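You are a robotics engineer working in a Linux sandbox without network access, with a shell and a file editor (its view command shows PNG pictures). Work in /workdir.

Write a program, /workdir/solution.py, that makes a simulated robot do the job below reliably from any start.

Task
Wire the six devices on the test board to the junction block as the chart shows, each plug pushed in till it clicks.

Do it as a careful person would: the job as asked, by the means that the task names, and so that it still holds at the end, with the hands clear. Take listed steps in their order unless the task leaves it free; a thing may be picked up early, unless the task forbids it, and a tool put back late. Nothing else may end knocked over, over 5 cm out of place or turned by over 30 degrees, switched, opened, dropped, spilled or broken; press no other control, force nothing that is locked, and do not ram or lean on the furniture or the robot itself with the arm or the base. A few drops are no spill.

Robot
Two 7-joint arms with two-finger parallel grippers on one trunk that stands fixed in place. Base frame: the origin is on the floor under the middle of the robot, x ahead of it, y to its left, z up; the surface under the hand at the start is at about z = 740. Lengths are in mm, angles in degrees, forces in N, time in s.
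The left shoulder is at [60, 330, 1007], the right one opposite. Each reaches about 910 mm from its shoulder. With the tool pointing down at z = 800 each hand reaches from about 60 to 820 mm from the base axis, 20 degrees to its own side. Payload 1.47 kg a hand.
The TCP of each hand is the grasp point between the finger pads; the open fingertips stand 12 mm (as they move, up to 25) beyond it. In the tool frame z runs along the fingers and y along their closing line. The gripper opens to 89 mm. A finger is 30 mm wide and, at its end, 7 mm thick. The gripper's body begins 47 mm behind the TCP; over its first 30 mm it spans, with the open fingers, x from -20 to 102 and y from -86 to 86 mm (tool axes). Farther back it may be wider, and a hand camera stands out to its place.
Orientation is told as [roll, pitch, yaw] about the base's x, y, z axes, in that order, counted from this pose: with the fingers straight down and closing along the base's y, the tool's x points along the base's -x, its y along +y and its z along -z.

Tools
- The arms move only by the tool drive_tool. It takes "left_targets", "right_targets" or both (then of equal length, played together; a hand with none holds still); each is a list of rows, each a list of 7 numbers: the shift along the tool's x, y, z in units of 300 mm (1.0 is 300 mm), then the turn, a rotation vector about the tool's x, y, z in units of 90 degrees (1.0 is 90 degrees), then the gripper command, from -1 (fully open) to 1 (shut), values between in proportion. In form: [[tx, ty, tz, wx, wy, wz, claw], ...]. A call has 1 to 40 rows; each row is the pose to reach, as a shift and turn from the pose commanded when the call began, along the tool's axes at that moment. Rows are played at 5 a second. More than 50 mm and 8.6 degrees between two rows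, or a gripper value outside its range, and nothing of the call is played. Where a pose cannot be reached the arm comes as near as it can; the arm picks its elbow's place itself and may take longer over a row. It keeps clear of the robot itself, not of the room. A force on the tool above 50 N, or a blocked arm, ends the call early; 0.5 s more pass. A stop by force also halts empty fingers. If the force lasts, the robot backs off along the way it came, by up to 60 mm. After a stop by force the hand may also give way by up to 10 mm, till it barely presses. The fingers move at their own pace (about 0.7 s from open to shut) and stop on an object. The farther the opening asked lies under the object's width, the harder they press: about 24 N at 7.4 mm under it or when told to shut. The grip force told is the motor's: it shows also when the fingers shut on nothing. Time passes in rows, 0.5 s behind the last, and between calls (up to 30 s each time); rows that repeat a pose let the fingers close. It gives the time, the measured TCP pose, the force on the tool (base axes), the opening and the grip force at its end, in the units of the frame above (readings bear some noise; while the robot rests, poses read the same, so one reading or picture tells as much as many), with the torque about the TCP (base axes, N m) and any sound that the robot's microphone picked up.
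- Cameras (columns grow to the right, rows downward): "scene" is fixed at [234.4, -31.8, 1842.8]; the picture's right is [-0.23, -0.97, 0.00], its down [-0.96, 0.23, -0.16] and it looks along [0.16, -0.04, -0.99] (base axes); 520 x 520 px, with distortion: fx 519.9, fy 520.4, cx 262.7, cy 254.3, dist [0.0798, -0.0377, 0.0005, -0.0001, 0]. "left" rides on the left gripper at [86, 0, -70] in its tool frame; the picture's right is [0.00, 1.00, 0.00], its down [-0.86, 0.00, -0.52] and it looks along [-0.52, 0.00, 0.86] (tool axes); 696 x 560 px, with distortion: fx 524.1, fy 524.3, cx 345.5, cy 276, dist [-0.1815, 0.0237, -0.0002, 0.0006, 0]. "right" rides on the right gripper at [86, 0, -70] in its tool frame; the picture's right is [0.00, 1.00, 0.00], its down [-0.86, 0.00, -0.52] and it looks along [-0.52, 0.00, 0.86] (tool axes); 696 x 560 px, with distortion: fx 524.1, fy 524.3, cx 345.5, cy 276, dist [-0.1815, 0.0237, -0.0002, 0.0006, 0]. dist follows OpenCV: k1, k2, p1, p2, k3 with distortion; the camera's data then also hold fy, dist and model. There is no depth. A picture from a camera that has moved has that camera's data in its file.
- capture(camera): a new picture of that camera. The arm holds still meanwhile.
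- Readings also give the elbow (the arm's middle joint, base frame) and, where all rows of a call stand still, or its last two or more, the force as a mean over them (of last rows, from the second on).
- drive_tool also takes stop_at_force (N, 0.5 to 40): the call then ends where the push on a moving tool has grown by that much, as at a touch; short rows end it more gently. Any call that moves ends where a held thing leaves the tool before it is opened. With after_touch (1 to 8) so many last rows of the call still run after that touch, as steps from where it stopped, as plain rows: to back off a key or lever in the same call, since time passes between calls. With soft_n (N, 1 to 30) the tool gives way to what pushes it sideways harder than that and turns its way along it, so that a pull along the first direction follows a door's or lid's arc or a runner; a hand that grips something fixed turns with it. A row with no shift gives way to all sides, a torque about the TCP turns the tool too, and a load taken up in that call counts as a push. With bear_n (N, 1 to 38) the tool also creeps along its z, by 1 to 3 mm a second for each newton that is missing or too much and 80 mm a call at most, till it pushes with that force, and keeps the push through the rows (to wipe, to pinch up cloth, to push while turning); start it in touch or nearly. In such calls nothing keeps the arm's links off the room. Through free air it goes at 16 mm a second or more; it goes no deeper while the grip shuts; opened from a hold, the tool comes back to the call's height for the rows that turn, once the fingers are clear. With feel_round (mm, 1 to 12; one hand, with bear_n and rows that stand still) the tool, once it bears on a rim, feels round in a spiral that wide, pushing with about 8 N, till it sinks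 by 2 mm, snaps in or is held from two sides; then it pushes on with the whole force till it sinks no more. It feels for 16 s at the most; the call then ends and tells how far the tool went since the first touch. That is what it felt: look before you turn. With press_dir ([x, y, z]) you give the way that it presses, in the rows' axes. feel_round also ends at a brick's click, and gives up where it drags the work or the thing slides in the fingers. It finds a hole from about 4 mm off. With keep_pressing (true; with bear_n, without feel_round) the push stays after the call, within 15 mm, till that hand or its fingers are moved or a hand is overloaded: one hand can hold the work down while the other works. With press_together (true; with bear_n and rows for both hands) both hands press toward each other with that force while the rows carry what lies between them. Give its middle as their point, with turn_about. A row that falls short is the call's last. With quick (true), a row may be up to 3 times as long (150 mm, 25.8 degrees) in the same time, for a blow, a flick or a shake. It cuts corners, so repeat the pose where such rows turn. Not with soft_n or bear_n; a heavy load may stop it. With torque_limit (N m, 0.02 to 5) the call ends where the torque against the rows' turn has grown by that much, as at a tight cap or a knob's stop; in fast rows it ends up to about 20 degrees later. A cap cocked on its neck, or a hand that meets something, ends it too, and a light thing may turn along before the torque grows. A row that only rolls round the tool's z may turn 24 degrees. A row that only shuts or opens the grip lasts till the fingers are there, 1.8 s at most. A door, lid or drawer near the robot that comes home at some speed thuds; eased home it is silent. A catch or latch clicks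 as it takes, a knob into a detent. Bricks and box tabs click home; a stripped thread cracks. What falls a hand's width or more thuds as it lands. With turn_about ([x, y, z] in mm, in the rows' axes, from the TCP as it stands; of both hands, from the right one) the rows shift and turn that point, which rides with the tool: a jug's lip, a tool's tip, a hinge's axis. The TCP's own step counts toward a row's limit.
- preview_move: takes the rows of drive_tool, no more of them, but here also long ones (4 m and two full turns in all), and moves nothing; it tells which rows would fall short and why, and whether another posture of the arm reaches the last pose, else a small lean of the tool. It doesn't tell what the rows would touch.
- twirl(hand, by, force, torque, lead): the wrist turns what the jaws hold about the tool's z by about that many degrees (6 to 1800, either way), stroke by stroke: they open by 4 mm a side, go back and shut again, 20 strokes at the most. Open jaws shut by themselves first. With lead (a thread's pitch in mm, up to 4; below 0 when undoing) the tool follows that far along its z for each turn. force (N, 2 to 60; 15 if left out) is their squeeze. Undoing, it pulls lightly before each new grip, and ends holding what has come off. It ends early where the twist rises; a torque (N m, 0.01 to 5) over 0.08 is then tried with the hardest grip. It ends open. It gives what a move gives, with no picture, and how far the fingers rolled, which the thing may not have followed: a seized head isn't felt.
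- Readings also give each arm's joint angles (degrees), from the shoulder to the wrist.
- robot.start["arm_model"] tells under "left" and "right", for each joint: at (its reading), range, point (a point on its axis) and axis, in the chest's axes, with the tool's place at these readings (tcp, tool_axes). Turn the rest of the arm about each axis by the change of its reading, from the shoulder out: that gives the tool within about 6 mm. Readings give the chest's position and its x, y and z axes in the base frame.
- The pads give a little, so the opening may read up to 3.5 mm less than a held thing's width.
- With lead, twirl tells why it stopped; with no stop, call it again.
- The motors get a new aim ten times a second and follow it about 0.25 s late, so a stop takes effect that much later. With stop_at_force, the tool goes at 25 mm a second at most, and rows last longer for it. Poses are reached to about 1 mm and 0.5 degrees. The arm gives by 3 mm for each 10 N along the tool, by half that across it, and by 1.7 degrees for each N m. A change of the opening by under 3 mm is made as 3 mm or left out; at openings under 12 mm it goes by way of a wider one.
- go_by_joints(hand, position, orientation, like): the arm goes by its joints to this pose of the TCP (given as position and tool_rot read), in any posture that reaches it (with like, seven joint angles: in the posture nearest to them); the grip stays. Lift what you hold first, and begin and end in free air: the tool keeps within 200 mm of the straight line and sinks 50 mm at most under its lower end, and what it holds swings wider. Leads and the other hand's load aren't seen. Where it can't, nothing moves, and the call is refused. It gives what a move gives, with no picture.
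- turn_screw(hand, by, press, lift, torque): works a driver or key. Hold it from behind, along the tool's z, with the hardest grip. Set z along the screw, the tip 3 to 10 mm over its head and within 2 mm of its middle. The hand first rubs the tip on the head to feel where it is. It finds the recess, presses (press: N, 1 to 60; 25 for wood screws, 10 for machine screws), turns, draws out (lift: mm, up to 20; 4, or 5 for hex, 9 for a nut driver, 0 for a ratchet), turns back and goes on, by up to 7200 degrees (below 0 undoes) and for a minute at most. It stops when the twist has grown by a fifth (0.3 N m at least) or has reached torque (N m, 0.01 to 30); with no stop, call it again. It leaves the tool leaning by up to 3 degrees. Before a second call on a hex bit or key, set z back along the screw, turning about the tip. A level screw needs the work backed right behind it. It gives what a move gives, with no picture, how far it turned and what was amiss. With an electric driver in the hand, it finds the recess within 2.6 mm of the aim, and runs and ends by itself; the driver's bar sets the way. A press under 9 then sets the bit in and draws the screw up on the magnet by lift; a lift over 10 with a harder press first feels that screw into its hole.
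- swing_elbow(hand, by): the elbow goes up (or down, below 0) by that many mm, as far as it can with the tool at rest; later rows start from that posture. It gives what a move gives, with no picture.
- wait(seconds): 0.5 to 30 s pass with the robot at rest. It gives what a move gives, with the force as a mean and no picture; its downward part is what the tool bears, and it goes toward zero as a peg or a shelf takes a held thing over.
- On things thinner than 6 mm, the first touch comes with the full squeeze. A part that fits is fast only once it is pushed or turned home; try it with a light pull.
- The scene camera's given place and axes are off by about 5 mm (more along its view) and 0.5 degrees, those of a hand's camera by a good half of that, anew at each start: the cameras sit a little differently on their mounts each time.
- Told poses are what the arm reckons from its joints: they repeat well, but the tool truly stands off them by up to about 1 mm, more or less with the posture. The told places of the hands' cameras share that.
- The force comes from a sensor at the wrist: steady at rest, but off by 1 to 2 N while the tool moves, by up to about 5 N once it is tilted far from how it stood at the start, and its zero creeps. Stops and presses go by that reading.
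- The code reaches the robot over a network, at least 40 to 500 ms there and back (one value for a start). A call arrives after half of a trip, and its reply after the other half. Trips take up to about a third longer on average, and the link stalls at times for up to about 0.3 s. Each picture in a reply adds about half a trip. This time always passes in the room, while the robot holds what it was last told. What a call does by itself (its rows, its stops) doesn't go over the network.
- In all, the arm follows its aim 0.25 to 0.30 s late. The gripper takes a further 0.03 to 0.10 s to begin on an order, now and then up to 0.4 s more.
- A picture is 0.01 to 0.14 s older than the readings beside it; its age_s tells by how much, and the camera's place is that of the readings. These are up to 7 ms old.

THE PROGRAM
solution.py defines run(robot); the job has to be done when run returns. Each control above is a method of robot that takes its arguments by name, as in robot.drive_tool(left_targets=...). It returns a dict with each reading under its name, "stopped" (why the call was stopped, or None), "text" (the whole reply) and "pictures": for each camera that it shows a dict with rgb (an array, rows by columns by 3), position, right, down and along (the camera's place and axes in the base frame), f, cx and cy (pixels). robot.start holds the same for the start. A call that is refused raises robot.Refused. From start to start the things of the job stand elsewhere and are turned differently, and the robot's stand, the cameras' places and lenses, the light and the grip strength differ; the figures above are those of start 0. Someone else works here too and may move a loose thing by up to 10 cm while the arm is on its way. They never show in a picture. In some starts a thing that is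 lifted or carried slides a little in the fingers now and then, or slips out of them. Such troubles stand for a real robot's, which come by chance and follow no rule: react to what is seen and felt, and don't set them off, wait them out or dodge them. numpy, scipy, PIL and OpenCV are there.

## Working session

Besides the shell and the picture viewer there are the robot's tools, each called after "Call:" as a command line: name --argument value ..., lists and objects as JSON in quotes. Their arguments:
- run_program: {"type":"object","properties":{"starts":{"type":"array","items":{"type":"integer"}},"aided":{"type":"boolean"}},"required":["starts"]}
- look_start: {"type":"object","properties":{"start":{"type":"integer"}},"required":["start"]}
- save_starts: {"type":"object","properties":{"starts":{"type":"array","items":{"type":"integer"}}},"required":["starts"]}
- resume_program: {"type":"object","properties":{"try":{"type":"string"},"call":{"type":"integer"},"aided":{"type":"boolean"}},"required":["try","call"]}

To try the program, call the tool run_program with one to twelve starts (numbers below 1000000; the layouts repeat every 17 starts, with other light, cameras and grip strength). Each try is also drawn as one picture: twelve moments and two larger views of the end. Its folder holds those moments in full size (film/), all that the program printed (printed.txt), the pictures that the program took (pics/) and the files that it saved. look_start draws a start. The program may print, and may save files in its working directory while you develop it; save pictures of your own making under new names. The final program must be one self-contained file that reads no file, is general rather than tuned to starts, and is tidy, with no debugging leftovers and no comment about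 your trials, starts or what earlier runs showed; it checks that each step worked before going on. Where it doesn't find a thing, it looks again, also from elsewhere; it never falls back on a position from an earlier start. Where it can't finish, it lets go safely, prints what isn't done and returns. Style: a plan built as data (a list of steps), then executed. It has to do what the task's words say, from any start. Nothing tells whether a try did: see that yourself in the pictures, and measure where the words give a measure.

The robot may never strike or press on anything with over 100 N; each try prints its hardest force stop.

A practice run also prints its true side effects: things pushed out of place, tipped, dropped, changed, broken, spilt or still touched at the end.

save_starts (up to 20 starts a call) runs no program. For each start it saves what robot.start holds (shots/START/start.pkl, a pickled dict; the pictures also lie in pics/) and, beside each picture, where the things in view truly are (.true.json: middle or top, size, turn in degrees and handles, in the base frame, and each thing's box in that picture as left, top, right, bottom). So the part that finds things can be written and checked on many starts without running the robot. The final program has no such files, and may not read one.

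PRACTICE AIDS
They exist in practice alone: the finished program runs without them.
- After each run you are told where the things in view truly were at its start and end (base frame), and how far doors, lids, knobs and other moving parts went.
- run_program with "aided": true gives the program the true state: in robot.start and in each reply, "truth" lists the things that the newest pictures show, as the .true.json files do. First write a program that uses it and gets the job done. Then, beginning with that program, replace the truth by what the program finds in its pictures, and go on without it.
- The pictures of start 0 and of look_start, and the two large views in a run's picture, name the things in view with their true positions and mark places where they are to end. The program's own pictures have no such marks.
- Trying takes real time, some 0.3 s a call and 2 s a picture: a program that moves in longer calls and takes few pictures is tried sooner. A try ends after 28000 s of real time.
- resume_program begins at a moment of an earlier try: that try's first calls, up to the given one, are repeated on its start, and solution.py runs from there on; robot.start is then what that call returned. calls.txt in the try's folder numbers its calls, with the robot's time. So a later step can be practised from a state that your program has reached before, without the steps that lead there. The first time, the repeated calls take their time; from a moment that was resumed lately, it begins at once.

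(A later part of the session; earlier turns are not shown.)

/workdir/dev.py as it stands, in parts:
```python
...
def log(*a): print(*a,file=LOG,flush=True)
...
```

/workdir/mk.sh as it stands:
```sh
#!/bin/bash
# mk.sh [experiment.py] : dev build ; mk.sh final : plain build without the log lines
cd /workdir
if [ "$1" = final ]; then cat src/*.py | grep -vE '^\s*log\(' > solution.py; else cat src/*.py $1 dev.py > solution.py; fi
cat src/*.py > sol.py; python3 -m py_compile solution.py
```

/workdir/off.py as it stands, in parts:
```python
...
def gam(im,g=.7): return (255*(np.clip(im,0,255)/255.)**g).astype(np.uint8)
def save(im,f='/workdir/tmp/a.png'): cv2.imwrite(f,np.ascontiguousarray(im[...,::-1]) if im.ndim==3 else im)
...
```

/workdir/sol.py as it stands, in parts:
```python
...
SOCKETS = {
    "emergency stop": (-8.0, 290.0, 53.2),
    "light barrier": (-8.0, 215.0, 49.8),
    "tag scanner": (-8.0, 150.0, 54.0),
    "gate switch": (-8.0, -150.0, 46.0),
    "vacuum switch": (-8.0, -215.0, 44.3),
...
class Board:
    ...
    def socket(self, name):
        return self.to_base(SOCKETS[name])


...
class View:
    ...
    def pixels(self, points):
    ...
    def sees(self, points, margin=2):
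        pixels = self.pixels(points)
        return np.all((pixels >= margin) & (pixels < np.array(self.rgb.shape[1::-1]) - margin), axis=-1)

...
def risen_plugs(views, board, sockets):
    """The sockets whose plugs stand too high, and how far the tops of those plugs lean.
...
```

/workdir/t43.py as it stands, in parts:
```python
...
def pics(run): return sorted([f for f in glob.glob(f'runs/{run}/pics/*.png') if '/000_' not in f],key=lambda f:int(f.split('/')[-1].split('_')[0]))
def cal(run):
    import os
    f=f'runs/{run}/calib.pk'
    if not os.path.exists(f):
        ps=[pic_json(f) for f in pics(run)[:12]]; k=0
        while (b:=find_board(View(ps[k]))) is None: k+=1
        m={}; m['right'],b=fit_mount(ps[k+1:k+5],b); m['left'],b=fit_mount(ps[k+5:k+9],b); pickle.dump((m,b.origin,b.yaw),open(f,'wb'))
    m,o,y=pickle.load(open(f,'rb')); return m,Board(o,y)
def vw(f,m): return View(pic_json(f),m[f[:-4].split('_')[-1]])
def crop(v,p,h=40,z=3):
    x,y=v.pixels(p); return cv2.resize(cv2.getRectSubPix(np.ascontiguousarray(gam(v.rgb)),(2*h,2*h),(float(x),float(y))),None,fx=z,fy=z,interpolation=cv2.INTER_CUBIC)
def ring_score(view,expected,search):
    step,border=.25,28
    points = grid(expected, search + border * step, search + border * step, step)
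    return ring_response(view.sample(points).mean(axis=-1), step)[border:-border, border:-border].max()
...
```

View /workdir/tmp/v.png

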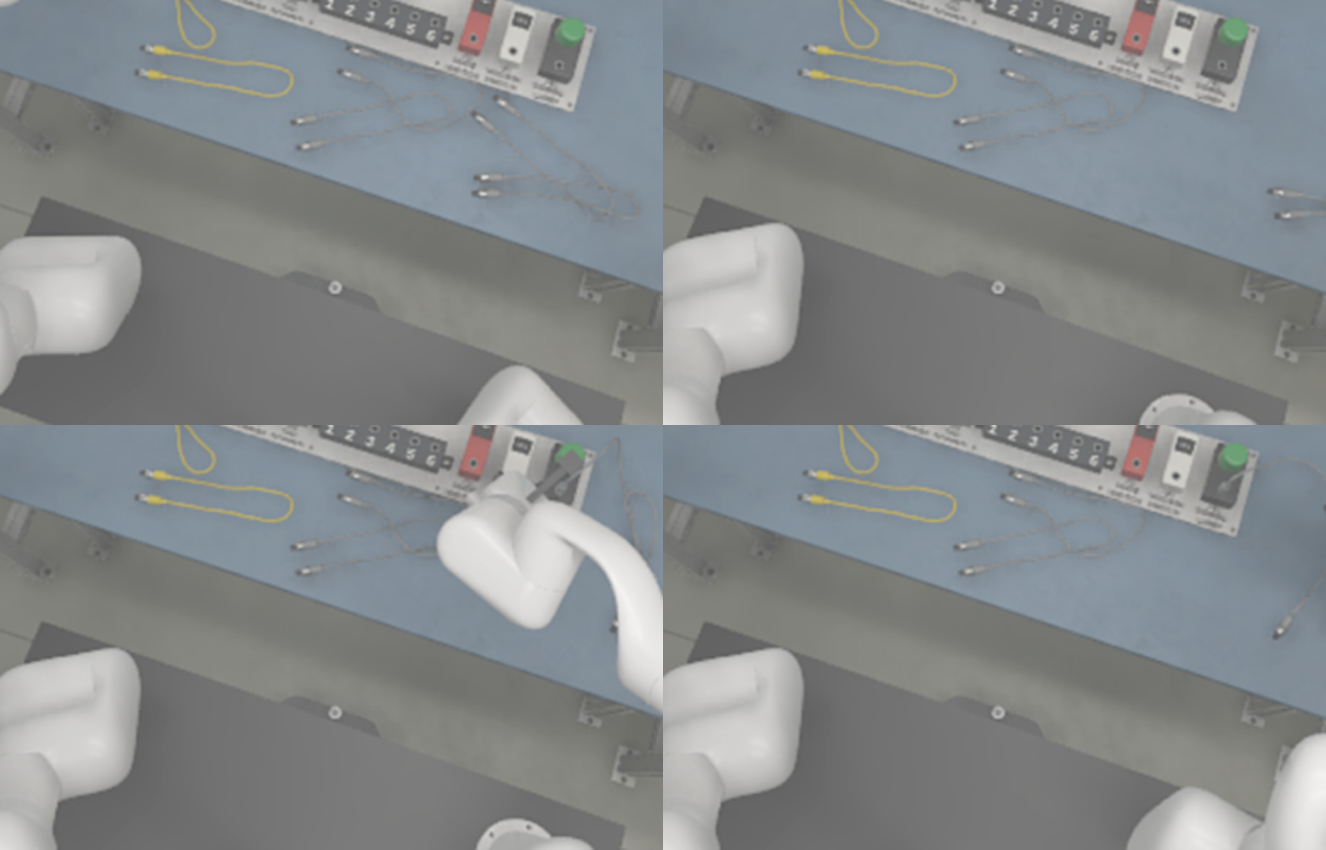

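```bash
cd /workdir; ./mk.sh final; grep -c "log(" solution.py; grep -n "log(" solution.py | grep -v "np.log" | head; wc -l solution.py; cp solution.py tmp/final_032.py; rm -rf tmp/src_032; cp -r src tmp/src_032
```

```text
4
1664 solution.py
```

Call:
run_program --starts '[93,94,95,96,97,98,99,100,101,102]'

```text
start 93: the program ran to its end; ended at 1310 s after 740 calls; force stops 0; side effects: none; picture: runs/032_start93/film.png
truly, at the start (base frame, mm): yellow lead middle [328.0, 125.0, 743.0]; yellow plug middle [298.0, 255.0, 747.0], turned 5.0 degrees; yellow plug middle [340.0, 258.0, 747.0], turned -176.0 degrees; grey lead middle [319.0, -161.0, 743.0]; grey plug middle [283.0, -32.0, 747.0], turned -173.0 degrees; grey plug middle [324.0, -27.0, 747.0], turned -175.0 degrees; grey lead middle [293.0, -456.0, 743.0]; grey plug middle [295.0, -322.0, 747.0], turned 170.0 degrees; grey plug middle [336.0, -329.0, 747.0], turned 169.0 degrees; yellow lead middle [432.0, 24.0, 743.0]; yellow plug middle [393.0, 138.0, 747.0], turned 33.0 degrees; yellow plug middle [428.0, 160.0, 747.0], turned -149.0 degrees; grey lead middle [383.0, -255.0, 743.0]; grey plug middle [400.0, -120.0, 747.0], turned 154.0 degrees; grey plug middle [437.0, -138.0, 747.0], turned 133.0 degrees; grey lead middle [386.0, -518.0, 743.0]
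truly, at the end (base frame, mm): yellow lead middle [561.0, 23.0, 868.0]; yellow plug middle [510.0, 140.0, 809.0], turned 25.0 degrees; yellow plug middle [518.0, -99.0, 795.0], turned -54.0 degrees; grey lead middle [586.0, -21.0, 823.0]; grey plug middle [518.0, -65.0, 795.0], turned 32.0 degrees; grey plug middle [510.0, 0.0, 809.0], turned -136.0 degrees; grey lead middle [587.0, -328.0, 848.0]; grey plug middle [510.0, -365.0, 799.0], turned -13.0 degrees; grey plug middle [517.0, -234.0, 796.0], turned -33.0 degrees; yellow lead middle [501.0, -276.0, 801.0]; yellow plug middle [518.0, -133.0, 795.0], turned 16.0 degrees; yellow plug middle [461.0, -454.0, 758.0], turned -162.0 degrees; grey lead middle [505.0, -13.0, 813.0]; grey plug middle [509.0, 65.0, 805.0], turned 26.0 degrees; grey plug middle [518.0, -167.0, 795.0], turned -24.0 degrees; grey lead middle [558.0, -324.0, 829.0]
wire the vacuum switch: the plug did not click into the port 6
wire the vacuum switch: the grey plug is not where it should be
wire the vacuum switch: the right hand did not arrive (stopped in row 8 (right hand): the held thing left the tool; the commanded pose is now the measured one)
wire the vacuum switch: the grey plug is not where it should be
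wire the gate switch: the plug did not click into the gate switch
All six devices are wired.

start 94: the program ran to its end; ended at 925 s after 464 calls; force stops 0; side effects: none; picture: runs/032_start94/film.png
truly, at the start (base frame, mm): yellow lead middle [544.0, 290.0, 743.0]; yellow plug middle [470.0, 402.0, 747.0], turned 25.0 degrees; yellow plug middle [509.0, 419.0, 747.0], turned -156.0 degrees; grey lead middle [450.0, -150.0, 743.0]; grey plug middle [435.0, -17.0, 747.0], turned 177.0 degrees; grey plug middle [477.0, -19.0, 747.0], turned 175.0 degrees; grey lead middle [479.0, -419.0, 743.0]; grey plug middle [429.0, -295.0, 747.0], turned -167.0 degrees; grey plug middle [469.0, -285.0, 747.0], turned -168.0 degrees; yellow lead middle [573.0, 120.0, 743.0]; yellow plug middle [529.0, 229.0, 747.0], turned 39.0 degrees; yellow plug middle [562.0, 255.0, 747.0], turned 34.0 degrees; grey lead middle [579.0, -131.0, 743.0]; grey plug middle [554.0, -11.0, 747.0], turned -157.0 degrees; grey plug middle [568.0, 7.0, 748.0], turned 168.0 degrees; grey lead middle [577.0, -395.0, 743.0]
truly, at the end (base frame, mm): yellow lead middle [723.0, 118.0, 818.0]; yellow plug middle [668.0, 1.0, 795.0], turned 13.0 degrees; yellow plug middle [660.0, 240.0, 809.0], turned -104.0 degrees; grey lead middle [720.0, -210.0, 886.0]; grey plug middle [668.0, -135.0, 795.0], turned 139.0 degrees; grey plug middle [659.0, -265.0, 799.0], turned -38.0 degrees; grey lead middle [710.0, -223.0, 866.0]; grey plug middle [668.0, -101.0, 795.0], turned 83.0 degrees; grey plug middle [660.0, -340.0, 799.0], turned -20.0 degrees; yellow lead middle [716.0, -105.0, 878.0]; yellow plug middle [667.0, -33.0, 795.0], turned 32.0 degrees; yellow plug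 middle [660.0, -200.0, 801.0], turned -172.0 degrees; grey lead middle [694.0, 55.0, 881.0]; grey plug middle [660.0, 165.0, 805.0], turned 20.0 degrees; grey plug middle [668.0, -67.0, 795.0], turned -144.0 degrees; grey lead middle [742.0, 70.0, 845.0]
wire the tag scanner: the grey plug is not where it should be
All six devices are wired.

start 95: the program ran to its end; ended at 985 s after 521 calls; force stops 0; side effects: none; picture: runs/032_start95/film.png
truly, at the start (base frame, mm): yellow lead middle [390.0, 229.0, 743.0]; yellow plug middle [364.0, 361.0, 747.0], turned 3.0 degrees; yellow plug middle [406.0, 362.0, 747.0], turned -178.0 degrees; grey lead middle [299.0, -146.0, 743.0]; grey plug middle [294.0, -12.0, 747.0], turned 173.0 degrees; grey plug middle [335.0, -17.0, 747.0], turned 171.0 degrees; grey lead middle [271.0, -458.0, 743.0]; grey plug middle [284.0, -324.0, 747.0], turned 165.0 degrees; grey plug middle [324.0, -335.0, 747.0], turned 165.0 degrees; yellow lead middle [432.0, 228.0, 744.0]; yellow plug middle [472.0, 355.0, 747.0], turned -26.0 degrees; yellow plug middle [511.0, 337.0, 747.0], turned -26.0 degrees; grey lead middle [400.0, -142.0, 743.0]; grey plug middle [400.0, -8.0, 747.0], turned 171.0 degrees; grey plug middle [442.0, -14.0, 747.0], turned 169.0 degrees; grey lead middle [424.0, -408.0, 743.0]
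truly, at the end (base frame, mm): yellow lead middle [548.0, -189.0, 832.0]; yellow plug middle [518.0, -84.0, 795.0], turned -32.0 degrees; yellow plug middle [510.0, -250.0, 802.0], turned -174.0 degrees; grey lead middle [534.0, -6.0, 830.0]; grey plug middle [517.0, -117.0, 795.0], turned 9.0 degrees; grey plug middle [510.0, 115.0, 806.0], turned -108.0 degrees; grey lead middle [564.0, -277.0, 865.0]; grey plug middle [518.0, -152.0, 795.0], turned 78.0 degrees; grey plug middle [510.0, -390.0, 799.0], turned -37.0 degrees; yellow lead middle [581.0, 70.0, 825.0]; yellow plug middle [518.0, -49.0, 795.0], turned 31.0 degrees; yellow plug middle [510.0, 190.0, 809.0], turned -71.0 degrees; grey lead middle [555.0, 79.0, 836.0]; grey plug middle [510.0, 50.0, 809.0], turned 37.0 degrees; grey plug middle [518.0, -15.0, 795.0], turned -62.0 degrees; grey lead middle [582.0, -263.0, 826.0]
wire the gate switch: the yellow plug is not where it should be
wire the light barrier: the grey plug is not where it should be
All six devices are wired.

start 96: the program ran to its end; ended at 955 s after 487 calls; force stops 0; side effects: none; picture: runs/032_start96/film.png
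truly, at the start (base frame, mm): yellow lead middle [420.0, 148.0, 743.0]; yellow plug middle [335.0, 252.0, 747.0], turned 32.0 degrees; yellow plug middle [371.0, 273.0, 747.0], turned -150.0 degrees; grey lead middle [351.0, -241.0, 743.0]; grey plug middle [318.0, -111.0, 747.0], turned -175.0 degrees; grey plug middle [360.0, -107.0, 747.0], turned -177.0 degrees; grey lead middle [368.0, -552.0, 745.0]; grey plug middle [316.0, -425.0, 748.0], turned -44.0 degrees; grey plug middle [375.0, -431.0, 747.0], turned 166.0 degrees; yellow lead middle [451.0, 150.0, 747.0]; yellow plug middle [525.0, 234.0, 747.0], turned -35.0 degrees; yellow plug middle [555.0, 245.0, 747.0], turned 162.0 degrees; grey lead middle [475.0, -154.0, 743.0]; grey plug middle [421.0, -43.0, 747.0], turned -145.0 degrees; grey plug middle [455.0, -19.0, 747.0], turned 37.0 degrees; grey lead middle [453.0, -462.0, 743.0]
truly, at the end (base frame, mm): yellow lead middle [586.0, 38.0, 822.0]; yellow plug middle [559.0, 140.0, 809.0], turned 24.0 degrees; yellow plug middle [568.0, -99.0, 795.0], turned -106.0 degrees; grey lead middle [608.0, -48.0, 874.0]; grey plug middle [560.0, 65.0, 805.0], turned 25.0 degrees; grey plug middle [568.0, -167.0, 795.0], turned -24.0 degrees; grey lead middle [605.0, -319.0, 844.0]; grey plug middle [568.0, -201.0, 795.0], turned 85.0 degrees; grey plug middle [560.0, -440.0, 799.0], turned 157.0 degrees; yellow lead middle [606.0, -240.0, 872.0]; yellow plug middle [568.0, -133.0, 795.0], turned -4.0 degrees; yellow plug middle [559.0, -300.0, 801.0], turned -32.0 degrees; grey lead middle [610.0, -49.0, 825.0]; grey plug middle [567.0, -65.0, 795.0], turned 17.0 degrees; grey plug middle [559.0, -1.0, 809.0], turned -95.0 degrees; grey lead middle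 [633.0, -310.0, 864.0]
wire the emergency stop: the yellow plug is not where it should be
All six devices are wired.

start 97: the program ran to its end; ended at 910 s after 475 calls; force stops 0; side effects: none; picture: runs/032_start97/film.png
truly, at the start (base frame, mm): yellow lead middle [409.0, 357.0, 743.0]; yellow plug middle [420.0, 487.0, 747.0], turned -6.0 degrees; yellow plug middle [462.0, 483.0, 747.0], turned 173.0 degrees; grey lead middle [333.0, -148.0, 743.0]; grey plug middle [341.0, -14.0, 747.0], turned 168.0 degrees; grey plug middle [382.0, -23.0, 747.0], turned 166.0 degrees; grey lead middle [393.0, -393.0, 743.0]; grey plug middle [351.0, -266.0, 747.0], turned -171.0 degrees; grey plug middle [393.0, -259.0, 747.0], turned -172.0 degrees; yellow lead middle [422.0, 190.0, 743.0]; yellow plug middle [446.0, 322.0, 747.0], turned -19.0 degrees; yellow plug middle [486.0, 308.0, 747.0], turned 160.0 degrees; grey lead middle [451.0, -146.0, 743.0]; grey plug middle [437.0, -36.0, 747.0], turned -156.0 degrees; grey plug middle [475.0, -19.0, 747.0], turned -156.0 degrees; grey lead middle [489.0, -387.0, 743.0]
truly, at the end (base frame, mm): yellow lead middle [611.0, 176.0, 867.0]; yellow plug middle [559.0, 290.0, 809.0], turned 35.0 degrees; yellow plug middle [568.0, 51.0, 795.0], turned -52.0 degrees; grey lead middle [636.0, -158.0, 859.0]; grey plug middle [568.0, -85.0, 795.0], turned 25.0 degrees; grey plug middle [560.0, -214.0, 800.0], turned -25.0 degrees; grey lead middle [617.0, -179.0, 851.0]; grey plug middle [569.0, -52.0, 796.0], turned 82.0 degrees; grey plug middle [560.0, -290.0, 799.0], turned -22.0 degrees; yellow lead middle [625.0, -66.0, 870.0]; yellow plug middle [567.0, 17.0, 795.0], turned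 26.0 degrees; yellow plug middle [560.0, -150.0, 801.0], turned -126.0 degrees; grey lead middle [574.0, 75.0, 826.0]; grey plug middle [567.0, 85.0, 795.0], turned 16.0 degrees; grey plug middle [560.0, 150.0, 809.0], turned 14.0 degrees; grey lead middle [572.0, 52.0, 843.0]
wire the signal lamp: the grey plug is not where it should be
All six devices are wired.

start 98: the program ran to its end; ended at 925 s after 477 calls; force stops 0; side effects: none; picture: runs/032_start98/film.png
truly, at the start (base frame, mm): yellow lead middle [306.0, 201.0, 743.0]; yellow plug middle [269.0, 330.0, 747.0], turned 7.0 degrees; yellow plug middle [311.0, 335.0, 747.0], turned -174.0 degrees; grey lead middle [280.0, -105.0, 743.0]; grey plug middle [277.0, 30.0, 747.0], turned 172.0 degrees; grey plug middle [319.0, 24.0, 747.0], turned 170.0 degrees; grey lead middle [279.0, -483.0, 744.0]; grey plug middle [285.0, -347.0, 747.0], turned -12.0 degrees; grey plug middle [326.0, -358.0, 748.0], turned -36.0 degrees; yellow lead middle [416.0, 79.0, 743.0]; yellow plug middle [374.0, 207.0, 747.0], turned 10.0 degrees; yellow plug middle [416.0, 214.0, 747.0], turned -171.0 degrees; grey lead middle [391.0, -193.0, 743.0]; grey plug middle [372.0, -73.0, 747.0], turned 175.0 degrees; grey plug middle [414.0, -76.0, 747.0], turned -5.0 degrees; grey lead middle [344.0, -409.0, 743.0]
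truly, at the end (base frame, mm): yellow lead middle [563.0, -193.0, 866.0]; yellow plug middle [518.0, -83.0, 795.0], turned 25.0 degrees; yellow plug middle [510.0, -250.0, 801.0], turned -24.0 degrees; grey lead middle [571.0, 64.0, 830.0]; grey plug middle [510.0, 50.0, 809.0], turned 30.0 degrees; grey plug middle [518.0, -15.0, 795.0], turned -137.0 degrees; grey lead middle [591.0, -258.0, 821.0]; grey plug middle [510.0, -315.0, 799.0], turned 48.0 degrees; grey plug middle [518.0, -185.0, 795.0], turned -29.0 degrees; yellow lead middle [562.0, 75.0, 869.0]; yellow plug middle [510.0, 190.0, 810.0], turned 36.0 degrees; yellow plug middle [520.0, -49.0, 796.0], turned -83.0 degrees; grey lead middle [531.0, 21.0, 882.0]; grey plug middle [510.0, 115.0, 805.0], turned 24.0 degrees; grey plug middle [518.0, -117.0, 795.0], turned 0.0 degrees; grey lead middle [567.0, -272.0, 866.0]
wire the tag scanner: the grey plug is not where it should be
All six devices are wired.

start 99: the program ran to its end; ended at 904 s after 421 calls; force stops 0; side effects: none; picture: runs/032_start99/film.png
truly, at the start (base frame, mm): yellow lead middle [316.0, 98.0, 743.0]; yellow plug middle [332.0, 231.0, 747.0], turned -16.0 degrees; yellow plug middle [372.0, 220.0, 747.0], turned 164.0 degrees; grey lead middle [414.0, -152.0, 748.0]; grey plug middle [339.0, -42.0, 747.0], turned -158.0 degrees; grey plug middle [378.0, -27.0, 747.0], turned -158.0 degrees; grey lead middle [359.0, -491.0, 756.0]; grey plug middle [323.0, -363.0, 747.0], turned -165.0 degrees; grey plug middle [361.0, -359.0, 748.0], turned -175.0 degrees; yellow lead middle [491.0, 185.0, 743.0]; yellow plug middle [547.0, 257.0, 747.0], turned 7.0 degrees; yellow plug middle [589.0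, 261.0, 747.0], turned -176.0 degrees; grey lead middle [383.0, -249.0, 743.0]; grey plug middle [415.0, -118.0, 747.0], turned 157.0 degrees; grey plug middle [453.0, -134.0, 747.0], turned 145.0 degrees; grey lead middle [468.0, -530.0, 746.0]
truly, at the end (base frame, mm): yellow lead middle [605.0, 20.0, 867.0]; yellow plug middle [559.0, 140.0, 809.0], turned 28.0 degrees; yellow plug middle [568.0, -100.0, 795.0], turned -60.0 degrees; grey lead middle [638.0, -1.0, 837.0]; grey plug middle [567.0, -65.0, 795.0], turned 15.0 degrees; grey plug middle [560.0, 0.0, 809.0], turned -14.0 degrees; grey lead middle [622.0, -318.0, 886.0]; grey plug middle [568.0, -235.0, 795.0], turned 24.0 degrees; grey plug middle [560.0, -365.0, 799.0], turned -135.0 degrees; yellow lead middle [588.0, -227.0, 831.0]; yellow plug middle [568.0, -134.0, 795.0], turned 16.0 degrees; yellow plug middle [559.0, -300.0, 801.0], turned 140.0 degrees; grey lead middle [612.0, -41.0, 872.0]; grey plug middle [559.0, 65.0, 805.0], turned 25.0 degrees; grey plug middle [567.0, -167.0, 795.0], turned -32.0 degrees; grey lead middle [608.0, -327.0, 868.0]
All six devices are wired.

start 100: the program ran to its end; ended at 950 s after 505 calls; force stops 0; side effects: none; picture: runs/032_start100/film.png
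truly, at the start (base frame, mm): yellow lead middle [251.0, 214.0, 743.0]; yellow plug middle [271.0, 347.0, 747.0], turned -18.0 degrees; yellow plug middle [311.0, 334.0, 747.0], turned -18.0 degrees; grey lead middle [265.0, -59.0, 743.0]; grey plug middle [288.0, 73.0, 747.0], turned -16.0 degrees; grey plug middle [328.0, 59.0, 747.0], turned -18.0 degrees; grey lead middle [327.0, -345.0, 743.0]; grey plug middle [273.0, -223.0, 747.0], turned -165.0 degrees; grey plug middle [314.0, -211.0, 747.0], turned 28.0 degrees; yellow lead middle [381.0, 179.0, 743.0]; yellow plug middle [365.0, 273.0, 747.0], turned 10.0 degrees; yellow plug middle [407.0, 279.0, 747.0], turned -171.0 degrees; grey lead middle [363.0, -18.0, 743.0]; grey plug middle [390.0, 113.0, 748.0], turned 151.0 degrees; grey plug middle [430.0, 98.0, 747.0], turned 156.0 degrees; grey lead middle [344.0, -364.0, 746.0]
truly, at the end (base frame, mm): yellow lead middle [570.0, -74.0, 878.0]; yellow plug middle [518.0, 17.0, 795.0], turned 48.0 degrees; yellow plug middle [510.0, -150.0, 802.0], turned -13.0 degrees; grey lead middle [589.0, 142.0, 861.0]; grey plug middle [510.0, 150.0, 809.0], turned 26.0 degrees; grey plug middle [517.0, 85.0, 795.0], turned 31.0 degrees; grey lead middle [584.0, -160.0, 860.0]; grey plug middle [518.0, -85.0, 795.0], turned 25.0 degrees; grey plug middle [509.0, -215.0, 800.0], turned -34.0 degrees; yellow lead middle [558.0, 155.0, 853.0]; yellow plug middle [510.0, 290.0, 809.0], turned 23.0 degrees; yellow plug middle [519.0, 51.0, 795.0], turned 2.0 degrees; grey lead middle [520.0, 116.0, 835.0]; grey plug middle [510.0, 215.0, 806.0], turned -73.0 degrees; grey plug middle [517.0, -17.0, 795.0], turned -161.0 degrees; grey lead middle [562.0, -173.0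, 857.0]
wire the signal lamp: the right hand did not arrive (stopped in row 5 (right hand): the held thing left the tool; the commanded pose is now the measured one)
wire the tag scanner: the grey plug is not where it should be
wire the tag scanner: the plug has moved in the fingers
All six devices are wired.

start 101: the program ran to its end; ended at 883 s after 469 calls; force stops 0; side effects: none; picture: runs/032_start101/film.png
truly, at the start (base frame, mm): yellow lead middle [399.0, 135.0, 743.0]; yellow plug middle [382.0, 248.0, 747.0], turned -15.0 degrees; yellow plug middle [423.0, 237.0, 747.0], turned 164.0 degrees; grey lead middle [436.0, -78.0, 743.0]; grey plug middle [379.0, 44.0, 747.0], turned -164.0 degrees; grey plug middle [419.0, 55.0, 748.0], turned 28.0 degrees; grey lead middle [427.0, -346.0, 743.0]; grey plug middle [366.0, -227.0, 747.0], turned -162.0 degrees; grey plug middle [406.0, -214.0, 747.0], turned -163.0 degrees; yellow lead middle [503.0, 247.0, 743.0]; yellow plug middle [458.0, 370.0, 747.0], turned 18.0 degrees; yellow plug middle [498.0, 383.0, 747.0], turned -162.0 degrees; grey lead middle [534.0, -160.0, 749.0]; grey plug middle [502.0, -38.0, 747.0], turned -160.0 degrees; grey plug middle [541.0, -24.0, 747.0], turned -160.0 degrees; grey lead middle [532.0, -376.0, 743.0]
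truly, at the end (base frame, mm): yellow lead middle [636.0, -145.0, 828.0]; yellow plug middle [618.0, -33.0, 795.0], turned -2.0 degrees; yellow plug middle [611.0, -200.0, 801.0], turned -43.0 degrees; grey lead middle [669.0, -209.0, 888.0]; grey plug middle [618.0, -135.0, 795.0], turned 129.0 degrees; grey plug middle [609.0, -264.0, 799.0], turned -34.0 degrees; grey lead middle [656.0, -224.0, 871.0]; grey plug middle [618.0, -101.0, 795.0], turned 85.0 degrees; grey plug middle [610.0, -340.0, 799.0], turned -37.0 degrees; yellow lead middle [649.0, 122.0, 874.0]; yellow plug middle [610.0, 240.0, 809.0], turned 16.0 degrees; yellow plug middle [618.0, 1.0, 795.0], turned -73.0 degrees; grey lead middle [663.0, 59.0, 822.0]; grey plug middle [618.0, 35.0, 795.0], turned 11.0 degrees; grey plug middle [610.0, 100.0, 809.0], turned -161.0 degrees; grey lead middle [647.0, 60.0, 886.0]
wire the light barrier: the left hand did not arrive (stopped in row 5 (left hand): the held thing left the tool; the commanded pose is now the measured one)
All six devices are wired.

start 102: the program ran to its end; ended at 1275 s after 583 calls; force stops 0; side effects: none; picture: runs/032_start102/film.png
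truly, at the start (base frame, mm): yellow lead middle [425.0, 205.0, 744.0]; yellow plug middle [433.0, 335.0, 747.0], turned -10.0 degrees; yellow plug middle [475.0, 327.0, 747.0], turned 170.0 degrees; grey lead middle [343.0, -214.0, 744.0]; grey plug middle [319.0, -84.0, 747.0], turned 8.0 degrees; grey plug middle [344.0, -81.0, 747.0], turned 4.0 degrees; grey lead middle [357.0, -508.0, 743.0]; grey plug middle [343.0, -374.0, 747.0], turned 176.0 degrees; grey plug middle [385.0, -377.0, 747.0], turned 176.0 degrees; yellow lead middle [367.0, 134.0, 743.0]; yellow plug middle [417.0, 259.0, 747.0], turned -26.0 degrees; yellow plug middle [453.0, 237.0, 747.0], turned 148.0 degrees; grey lead middle [399.0, -210.0, 744.0]; grey plug middle [456.0, -89.0, 747.0], turned -29.0 degrees; grey plug middle [484.0, -107.0, 747.0], turned -34.0 degrees; grey lead middle [498.0, -522.0, 743.0]
truly, at the end (base frame, mm): yellow lead middle [581.0, 45.0, 823.0]; yellow plug middle [560.0, 140.0, 809.0], turned 38.0 degrees; yellow plug middle [568.0, -99.0, 795.0], turned -119.0 degrees; grey lead middle [628.0, -5.0, 812.0]; grey plug middle [568.0, -65.0, 795.0], turned 6.0 degrees; grey plug middle [559.0, 0.0, 809.0], turned -106.0 degrees; grey lead middle [616.0, -325.0, 845.0]; grey plug middle [568.0, -201.0, 795.0], turned 20.0 degrees; grey plug middle [560.0, -439.0, 799.0], turned -24.0 degrees; yellow lead middle [619.0, -224.0, 881.0]; yellow plug middle [568.0, -133.0, 795.0], turned 61.0 degrees; yellow plug middle [560.0, -300.0, 802.0], turned -26.0 degrees; grey lead middle [604.0, -39.0, 865.0]; grey plug middle [568.0, -167.0, 795.0], turned 155.0 degrees; grey plug middle [561.0, 66.0, 805.0], turned -143.0 degrees; grey lead middle [627.0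, -298.0, 845.0]
wire the emergency stop: the yellow plug is not where it should be
wire the light barrier: the fingers did not come down on the table
wire the light barrier: the fingers did not come down on the table
wire the light barrier: the fingers did not come down on the table
wire the light barrier: the fingers did not come down on the table
All six devices are wired.
```

View /workdir/runs/032_start93/film.png

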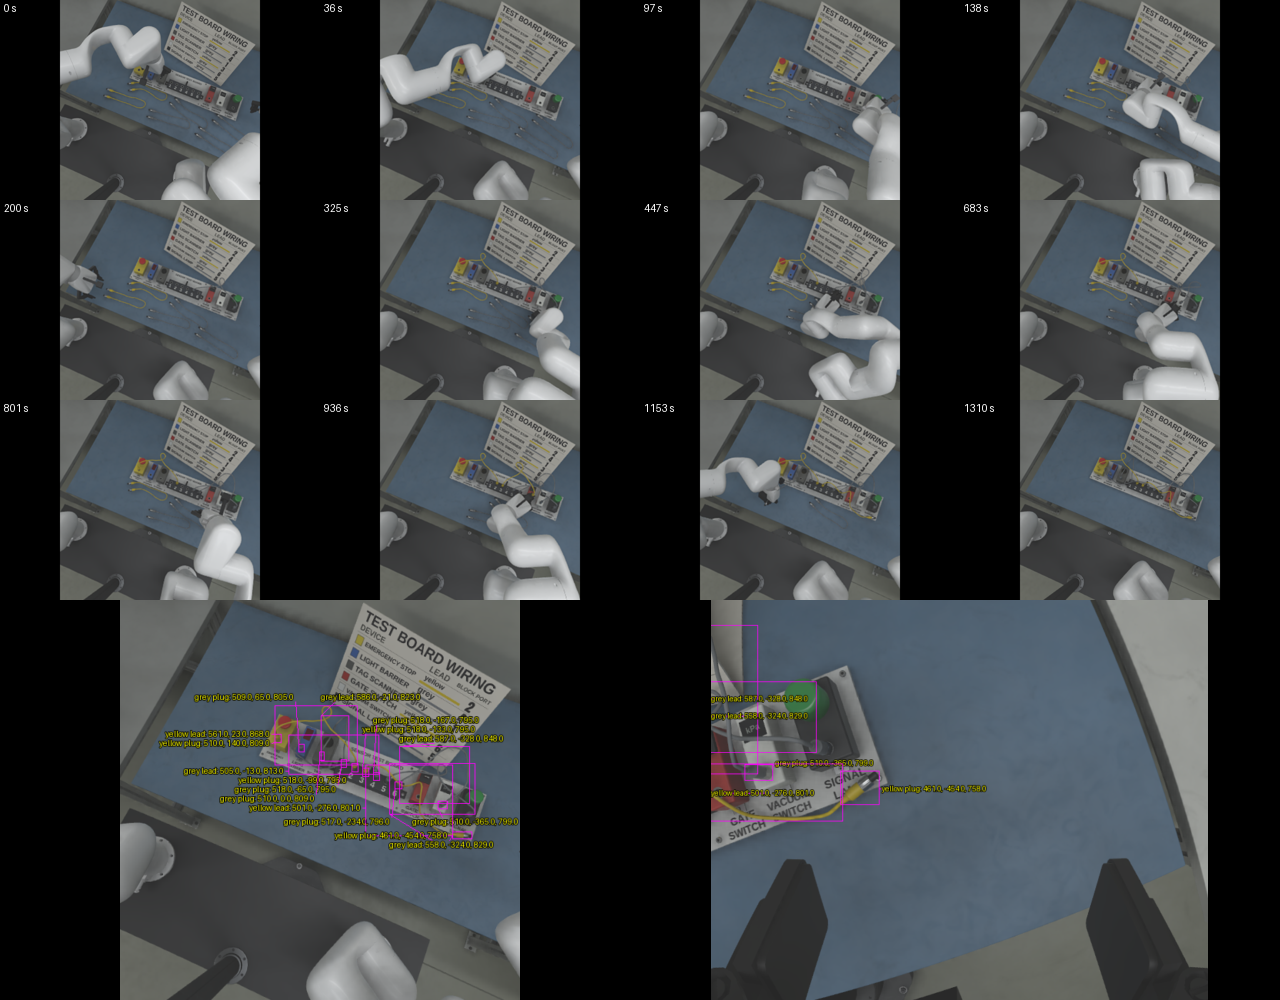

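```bash
cd /workdir; ls runs/032_start93/pics | grep png | tr '\n' ' '; echo; tail -130 runs/032_start93/calls.txt | cut -c1-150 | head -5; ls runs/032_start93/film
```

```text
000_left.png 000_right.png 000_scene.png 004_right.png 008_right.png 011_right.png 013_right.png 015_right.png 022_left.png 025_left.png 027_left.png 030_left.png 033_left.png 036_left.png 038_left.png 042_right.png 044_right.png 048_right.png 067_right.png 086_right.png 096_right.png 106_right.png 122_right.png 124_right.png 127_left.png 130_left.png 133_left.png 151_left.png 165_left.png 174_left.png 189_left.png 191_left.png 194_right.png 196_right.png 200_right.png 214_right.png 231_right.png 246_right.png 248_right.png 251_right.png 261_right.png 270_right.png 281_right.png 295_right.png 306_right.png 319_right.png 333_right.png 351_right.png 353_right.png 355_right.png 357_right.png 360_right.png 362_right.png 365_left.png 367_left.png 384_right.png 397_right.png 405_right.png 412_right.png 414_right.png 416_right.png 418_right.png 420_right.png 422_right.png 425_left.png 427_left.png 444_right.png 457_right.png 470_right.png 480_right.png 495_right.png 498_right.png 501_left.png 503_left.png 506_left.png 519_left.png 533_left.png 548_right.png 558_right.png 567_right.png 578_right.png 591_right.png 601_right.png 623_right.png 633_right.png 645_right.png 655_right.png 668_right.png 670_right.png 674_left.png 676_left.png 680_left.png 693_left.png 706_left.png 715_left.png 728_left.png 730_left.png 733_right.png 735_right.png 739_left.png 753_left.png 767_left.png 775_left.png 790_left.png 793_right.png 796_left.png 799_right.png 
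606 1078.9 s drive_tool
607 1078.9 s capture
608 1081.8 s go_by_joints
609 1081.8 s capture
610 1084.3 s go_by_joints
00_0s.png
01_36s.png
02_97s.png
03_138s.png
04_200s.png
05_325s.png
06_447s.png
07_683s.png
08_801s.png
09_936s.png
10_1153s.png
11_1310s.png
```

```bash
cd /workdir; export OMP_NUM_THREADS=1; cat > t66.py <<'E'
from t43 import *
run='032_start93'; m,b=cal(run); P=pics(run); g=lambda n:[f for f in P if f'/{n:03d}_' in f][0]
ims=[]
for n in (548,558,567,578,591,601,623,633,645,655,793,799):
    v=vw(g(n),m); im=gam(v.rgb).copy()
    x,y=v.pixels(b.socket('gate switch')); 
    if abs(x)<2000 and abs(y)<2000: cv2.circle(im,(int(x),int(y)),22,(255,0,255),1)
    cv2.putText(im,str(n),(10,40),0,1.2,(255,255,0),2); ims.append(cv2.resize(im,None,fx=.55,fy=.55,interpolation=cv2.INTER_AREA))
save(np.vstack([np.hstack(ims[i:i+4]) for i in (0,4,8)]))
E
python3 t66.py; grep -n "def save" -A3 off.py
```

```text
9:def save(im,f='/workdir/tmp/a.png'): cv2.imwrite(f,np.ascontiguousarray(im[...,::-1]) if im.ndim==3 else im)
10-def calib(run):
11-    import sol,os
12-    f=f'/workdir/runs/{run}/calib.pk'
```

View /workdir/tmp/v.png

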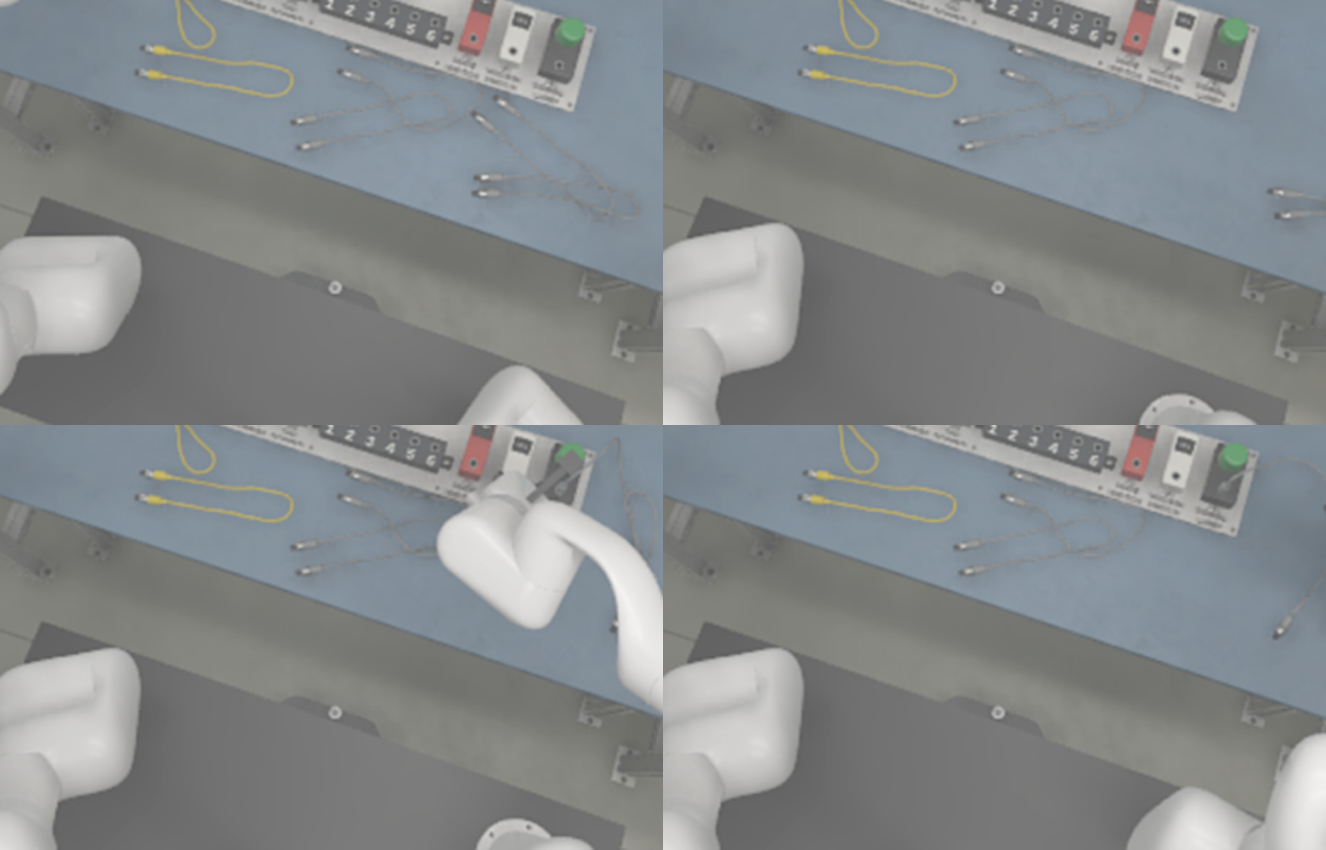

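View /workdir/tmp/a.png

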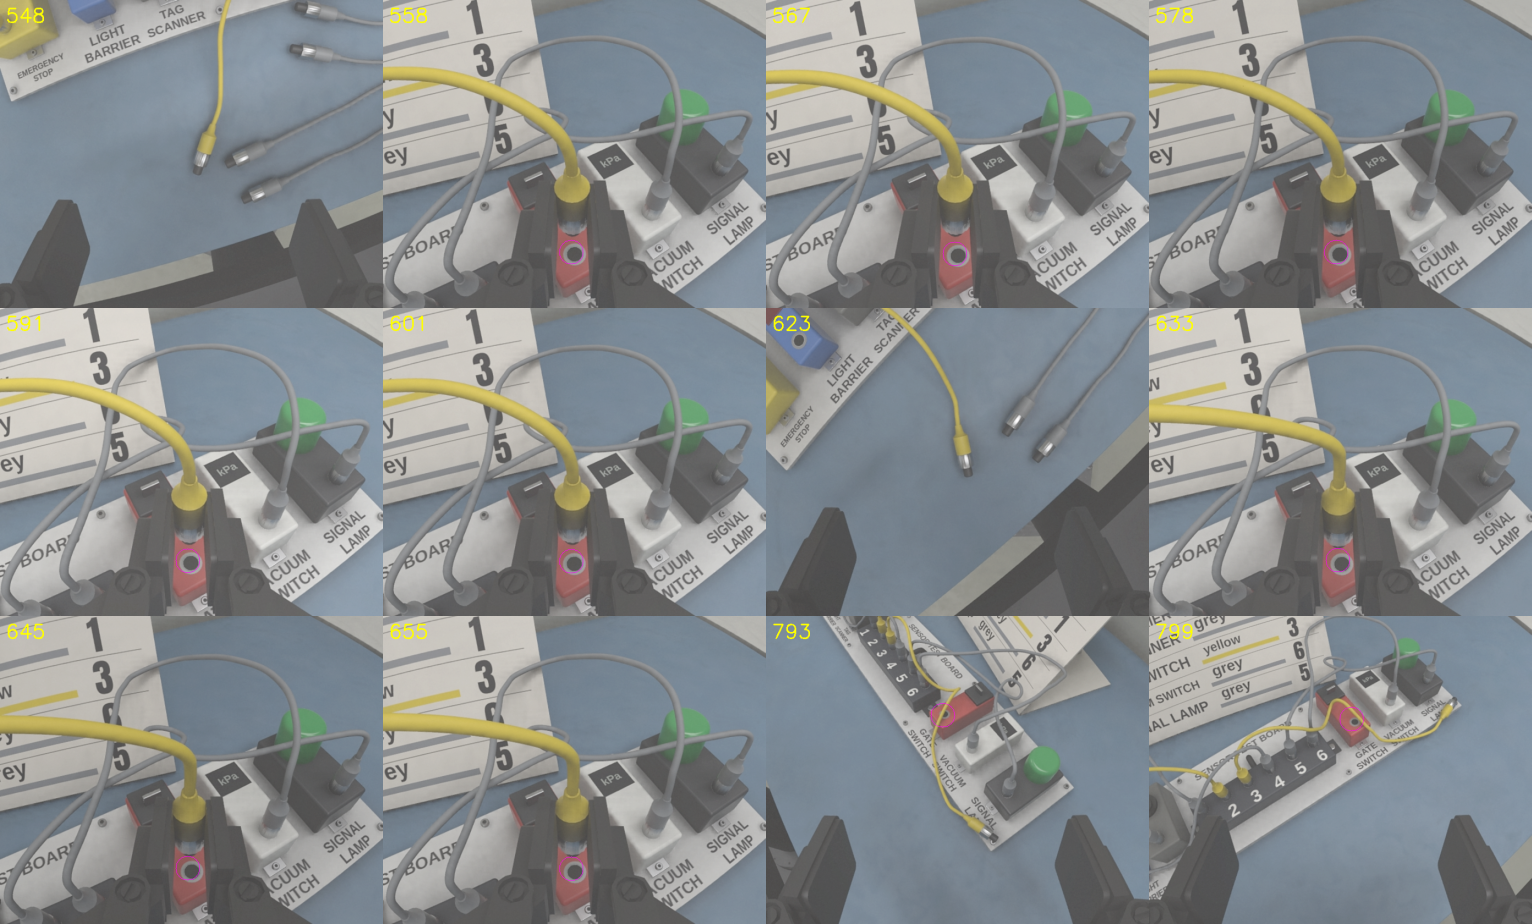

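```bash
cd /workdir; export OMP_NUM_THREADS=1; cat > t67.py <<'E'
from t43 import *
import sol
sol.log=lambda *a: print('   ',*a)
run='032_start93'; m,b=cal(run); P=pics(run); g=lambda n:[f for f in P if f'/{n:03d}_' in f][0]
print(m,b)
out=[]
for n in (793,799):
    v=vw(g(n),m); out.append(crop(v,b.socket('gate switch'),30,5)); print(n,round(ring_score(v,b.socket('gate switch'),2),2),[ (s[:1]+s[-1],round(ring_score(v,b.socket(s),2),2)) for s in SOCKETS if SOCKETS[s][1]<0])
vs=[vw(g(n),m) for n in (793,799)]
risen_plugs(vs,b,[s for s in SOCKETS if SOCKETS[s][1]<0])
for n in (668,670,733,735):
    v=vw(g(n),m); print(n,v.sees(b.socket('gate switch')),round(ring_score(v,b.socket('gate switch'),2),2))
o2=[]
for n in (668,670,733,735): o2.append(cv2.resize(gam(vw(g(n),m).rgb),None,fx=.55,fy=.55,interpolation=cv2.INTER_AREA))
o2=np.hstack(o2); o=np.hstack(out); o=np.pad(o,((0,0),(0,o2.shape[1]-o.shape[1]),(0,0)))
save(np.vstack([o,o2]))
E
python3 t67.py; awk '$1>=500 && $1<=625' runs/032_start93/calls.txt | awk '{printf "%s:%s:%s ",$1,$2,substr($4,1,3)}'; cat runs/032_start93/pics/558_right.json | head -c 900
```

```text
{'right': array([-3.56,  1.65, -5.59, -0.01,  0.79, -0.37]), 'left': array([-1.25, -0.24,  3.02,  0.22,  0.08,  0.14])} Board(origin=array([ 517.1 , -149.87,  740.04]), yaw=np.float64(0.091074224557103))
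793 0.59 [('gh', np.float32(0.59)), ('vh', np.float32(0.28)), ('sp', np.float32(0.32)), ('p4', np.float32(0.43)), ('p5', np.float32(0.62)), ('p6', np.float32(0.37))]
799 0.04 [('gh', np.float32(0.04)), ('vh', np.float32(0.22)), ('sp', np.float32(0.27)), ('p4', np.float32(0.1)), ('p5', np.float32(0.3)), ('p6', np.float32(0.26))]
    STAND [('gate switch', [0.0, 1.5, 6.5], 0.5, 0.05), ('vacuum switch', [7.5, 0.0, -0.5], 0.34, -0.02), ('signal lamp', [-1.5, -3.8, 0.0], 0.48, -0.05), ('port 4', [3.0, -3.8, 9.0], 0.52, 0.01), ('port 5', [3.8, -6.0, 11.0], 0.48, 0.01), ('port 6', [0.8, -3.8, 10.0], 0.57, 0.09)]
668 True 0.1
670 True 0.09
733 True 0.14
735 True 0.07
500:907.4:cap 501:910.1:dri 502:911.8:dri 503:913.0:dri 504:914.2:dri 505:915.4:dri 506:916.6:dri 507:918.3:dri 508:920.1:dri 509:920.1:cap 510:924.3:dri 511:925.9:dri 512:927.5:dri 513:928.7:dri 514:929.9:dri 515:931.2:dri 516:932.4:dri 517:934.0:dri 518:935.8:dri 519:935.9:cap 520:939.8:dri 521:941.5:dri 522:942.7:dri 523:943.9:dri 524:945.1:dri 525:946.8:dri 526:948.0:dri 527:949.2:dri 528:950.4:dri 529:951.6:dri 530:953.3:dri 531:955.1:dri 532:955.1:cap 533:959.1:dri 534:960.3:dri 535:961.9:dri 536:963.1:dri 537:964.4:dri 538:965.6:dri 539:966.8:dri 540:968.4:dri 541:970.3:dri 542:970.3:cap 543:974.5:dri 544:975.7:dri 545:976.9:dri 546:978.1:dri 547:979.4:dri 548:981.0:dri 549:982.2:dri 550:983.4:dri 551:984.7:dri 552:985.9:dri 553:987.1:dri 554:988.9:dri 555:990.5:dri 556:995.9:dri 557:998.9:dri 558:999.8:dri 559:1000.8:dri 560:1002.6:dri 561:1004.6:go_ 562:1006.0:dri 563:1006.1:cap 564:1009.3:go_ 565:1012.2:dri 566:1015.3:dri 567:1016.1:dri 568:1017.1:dri 569:1018.7:dri 570:1022.4:dri 571:1023.4:go_ 572:1025.4:dri 573:1025.5:cap 574:1028.1:dri 575:1029.3:dri 576:1030.5:dri 577:1032.1:dri 578:1033.4:dri 579:1034.6:dri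 580:1035.8:dri 581:1037.0:dri 582:1038.7:dri 583:1040.5:dri 584:1040.5:cap 585:1044.6:dri 586:1046.2:dri 587:1047.8:dri 588:1049.0:dri 589:1050.3:dri 590:1051.5:dri 591:1052.7:dri 592:1054.3:dri 593:1056.0:dri 594:1056.0:cap 595:1060.1:dri 596:1061.7:dri 597:1063.3:dri 598:1064.6:dri 599:1065.8:dri 600:1067.0:dri 601:1068.2:dri 602:1069.5:dri 603:1070.9:dri 604:1073.3:dri 605:1077.4:go_ 606:1078.9:dri 607:1078.9:cap 608:1081.8:go_ 609:1081.8:cap 610:1084.3:go_ 611:1086.7:go_ 612:1088.1:dri 613:1088.2:cap 614:1091.0:go_ 615:1091.0:cap 616:1094.7:go_ 617:1095.5:dri 618:1095.5:cap 619:1098.9:dri 620:1101.8:dri 621:1102.6:dri 622:1103.7:dri 623:1105.3:dri 624:1109.3:dri 625:1112.4:dri {"position": [455.6, -271.6, 970.1], "right": [-0.4987, -0.8668, -0.0029], "down": [-0.674, 0.3898, -0.6276], "along": [0.5451, -0.3109, -0.7785], "f": 524.1, "cx": 345.5, "cy": 276.0, "fy": 524.3, "dist": [-0.1815, 0.0237, -0.0002, 0.0006, 0], "model": "radial", "age_s": 0.034}
```

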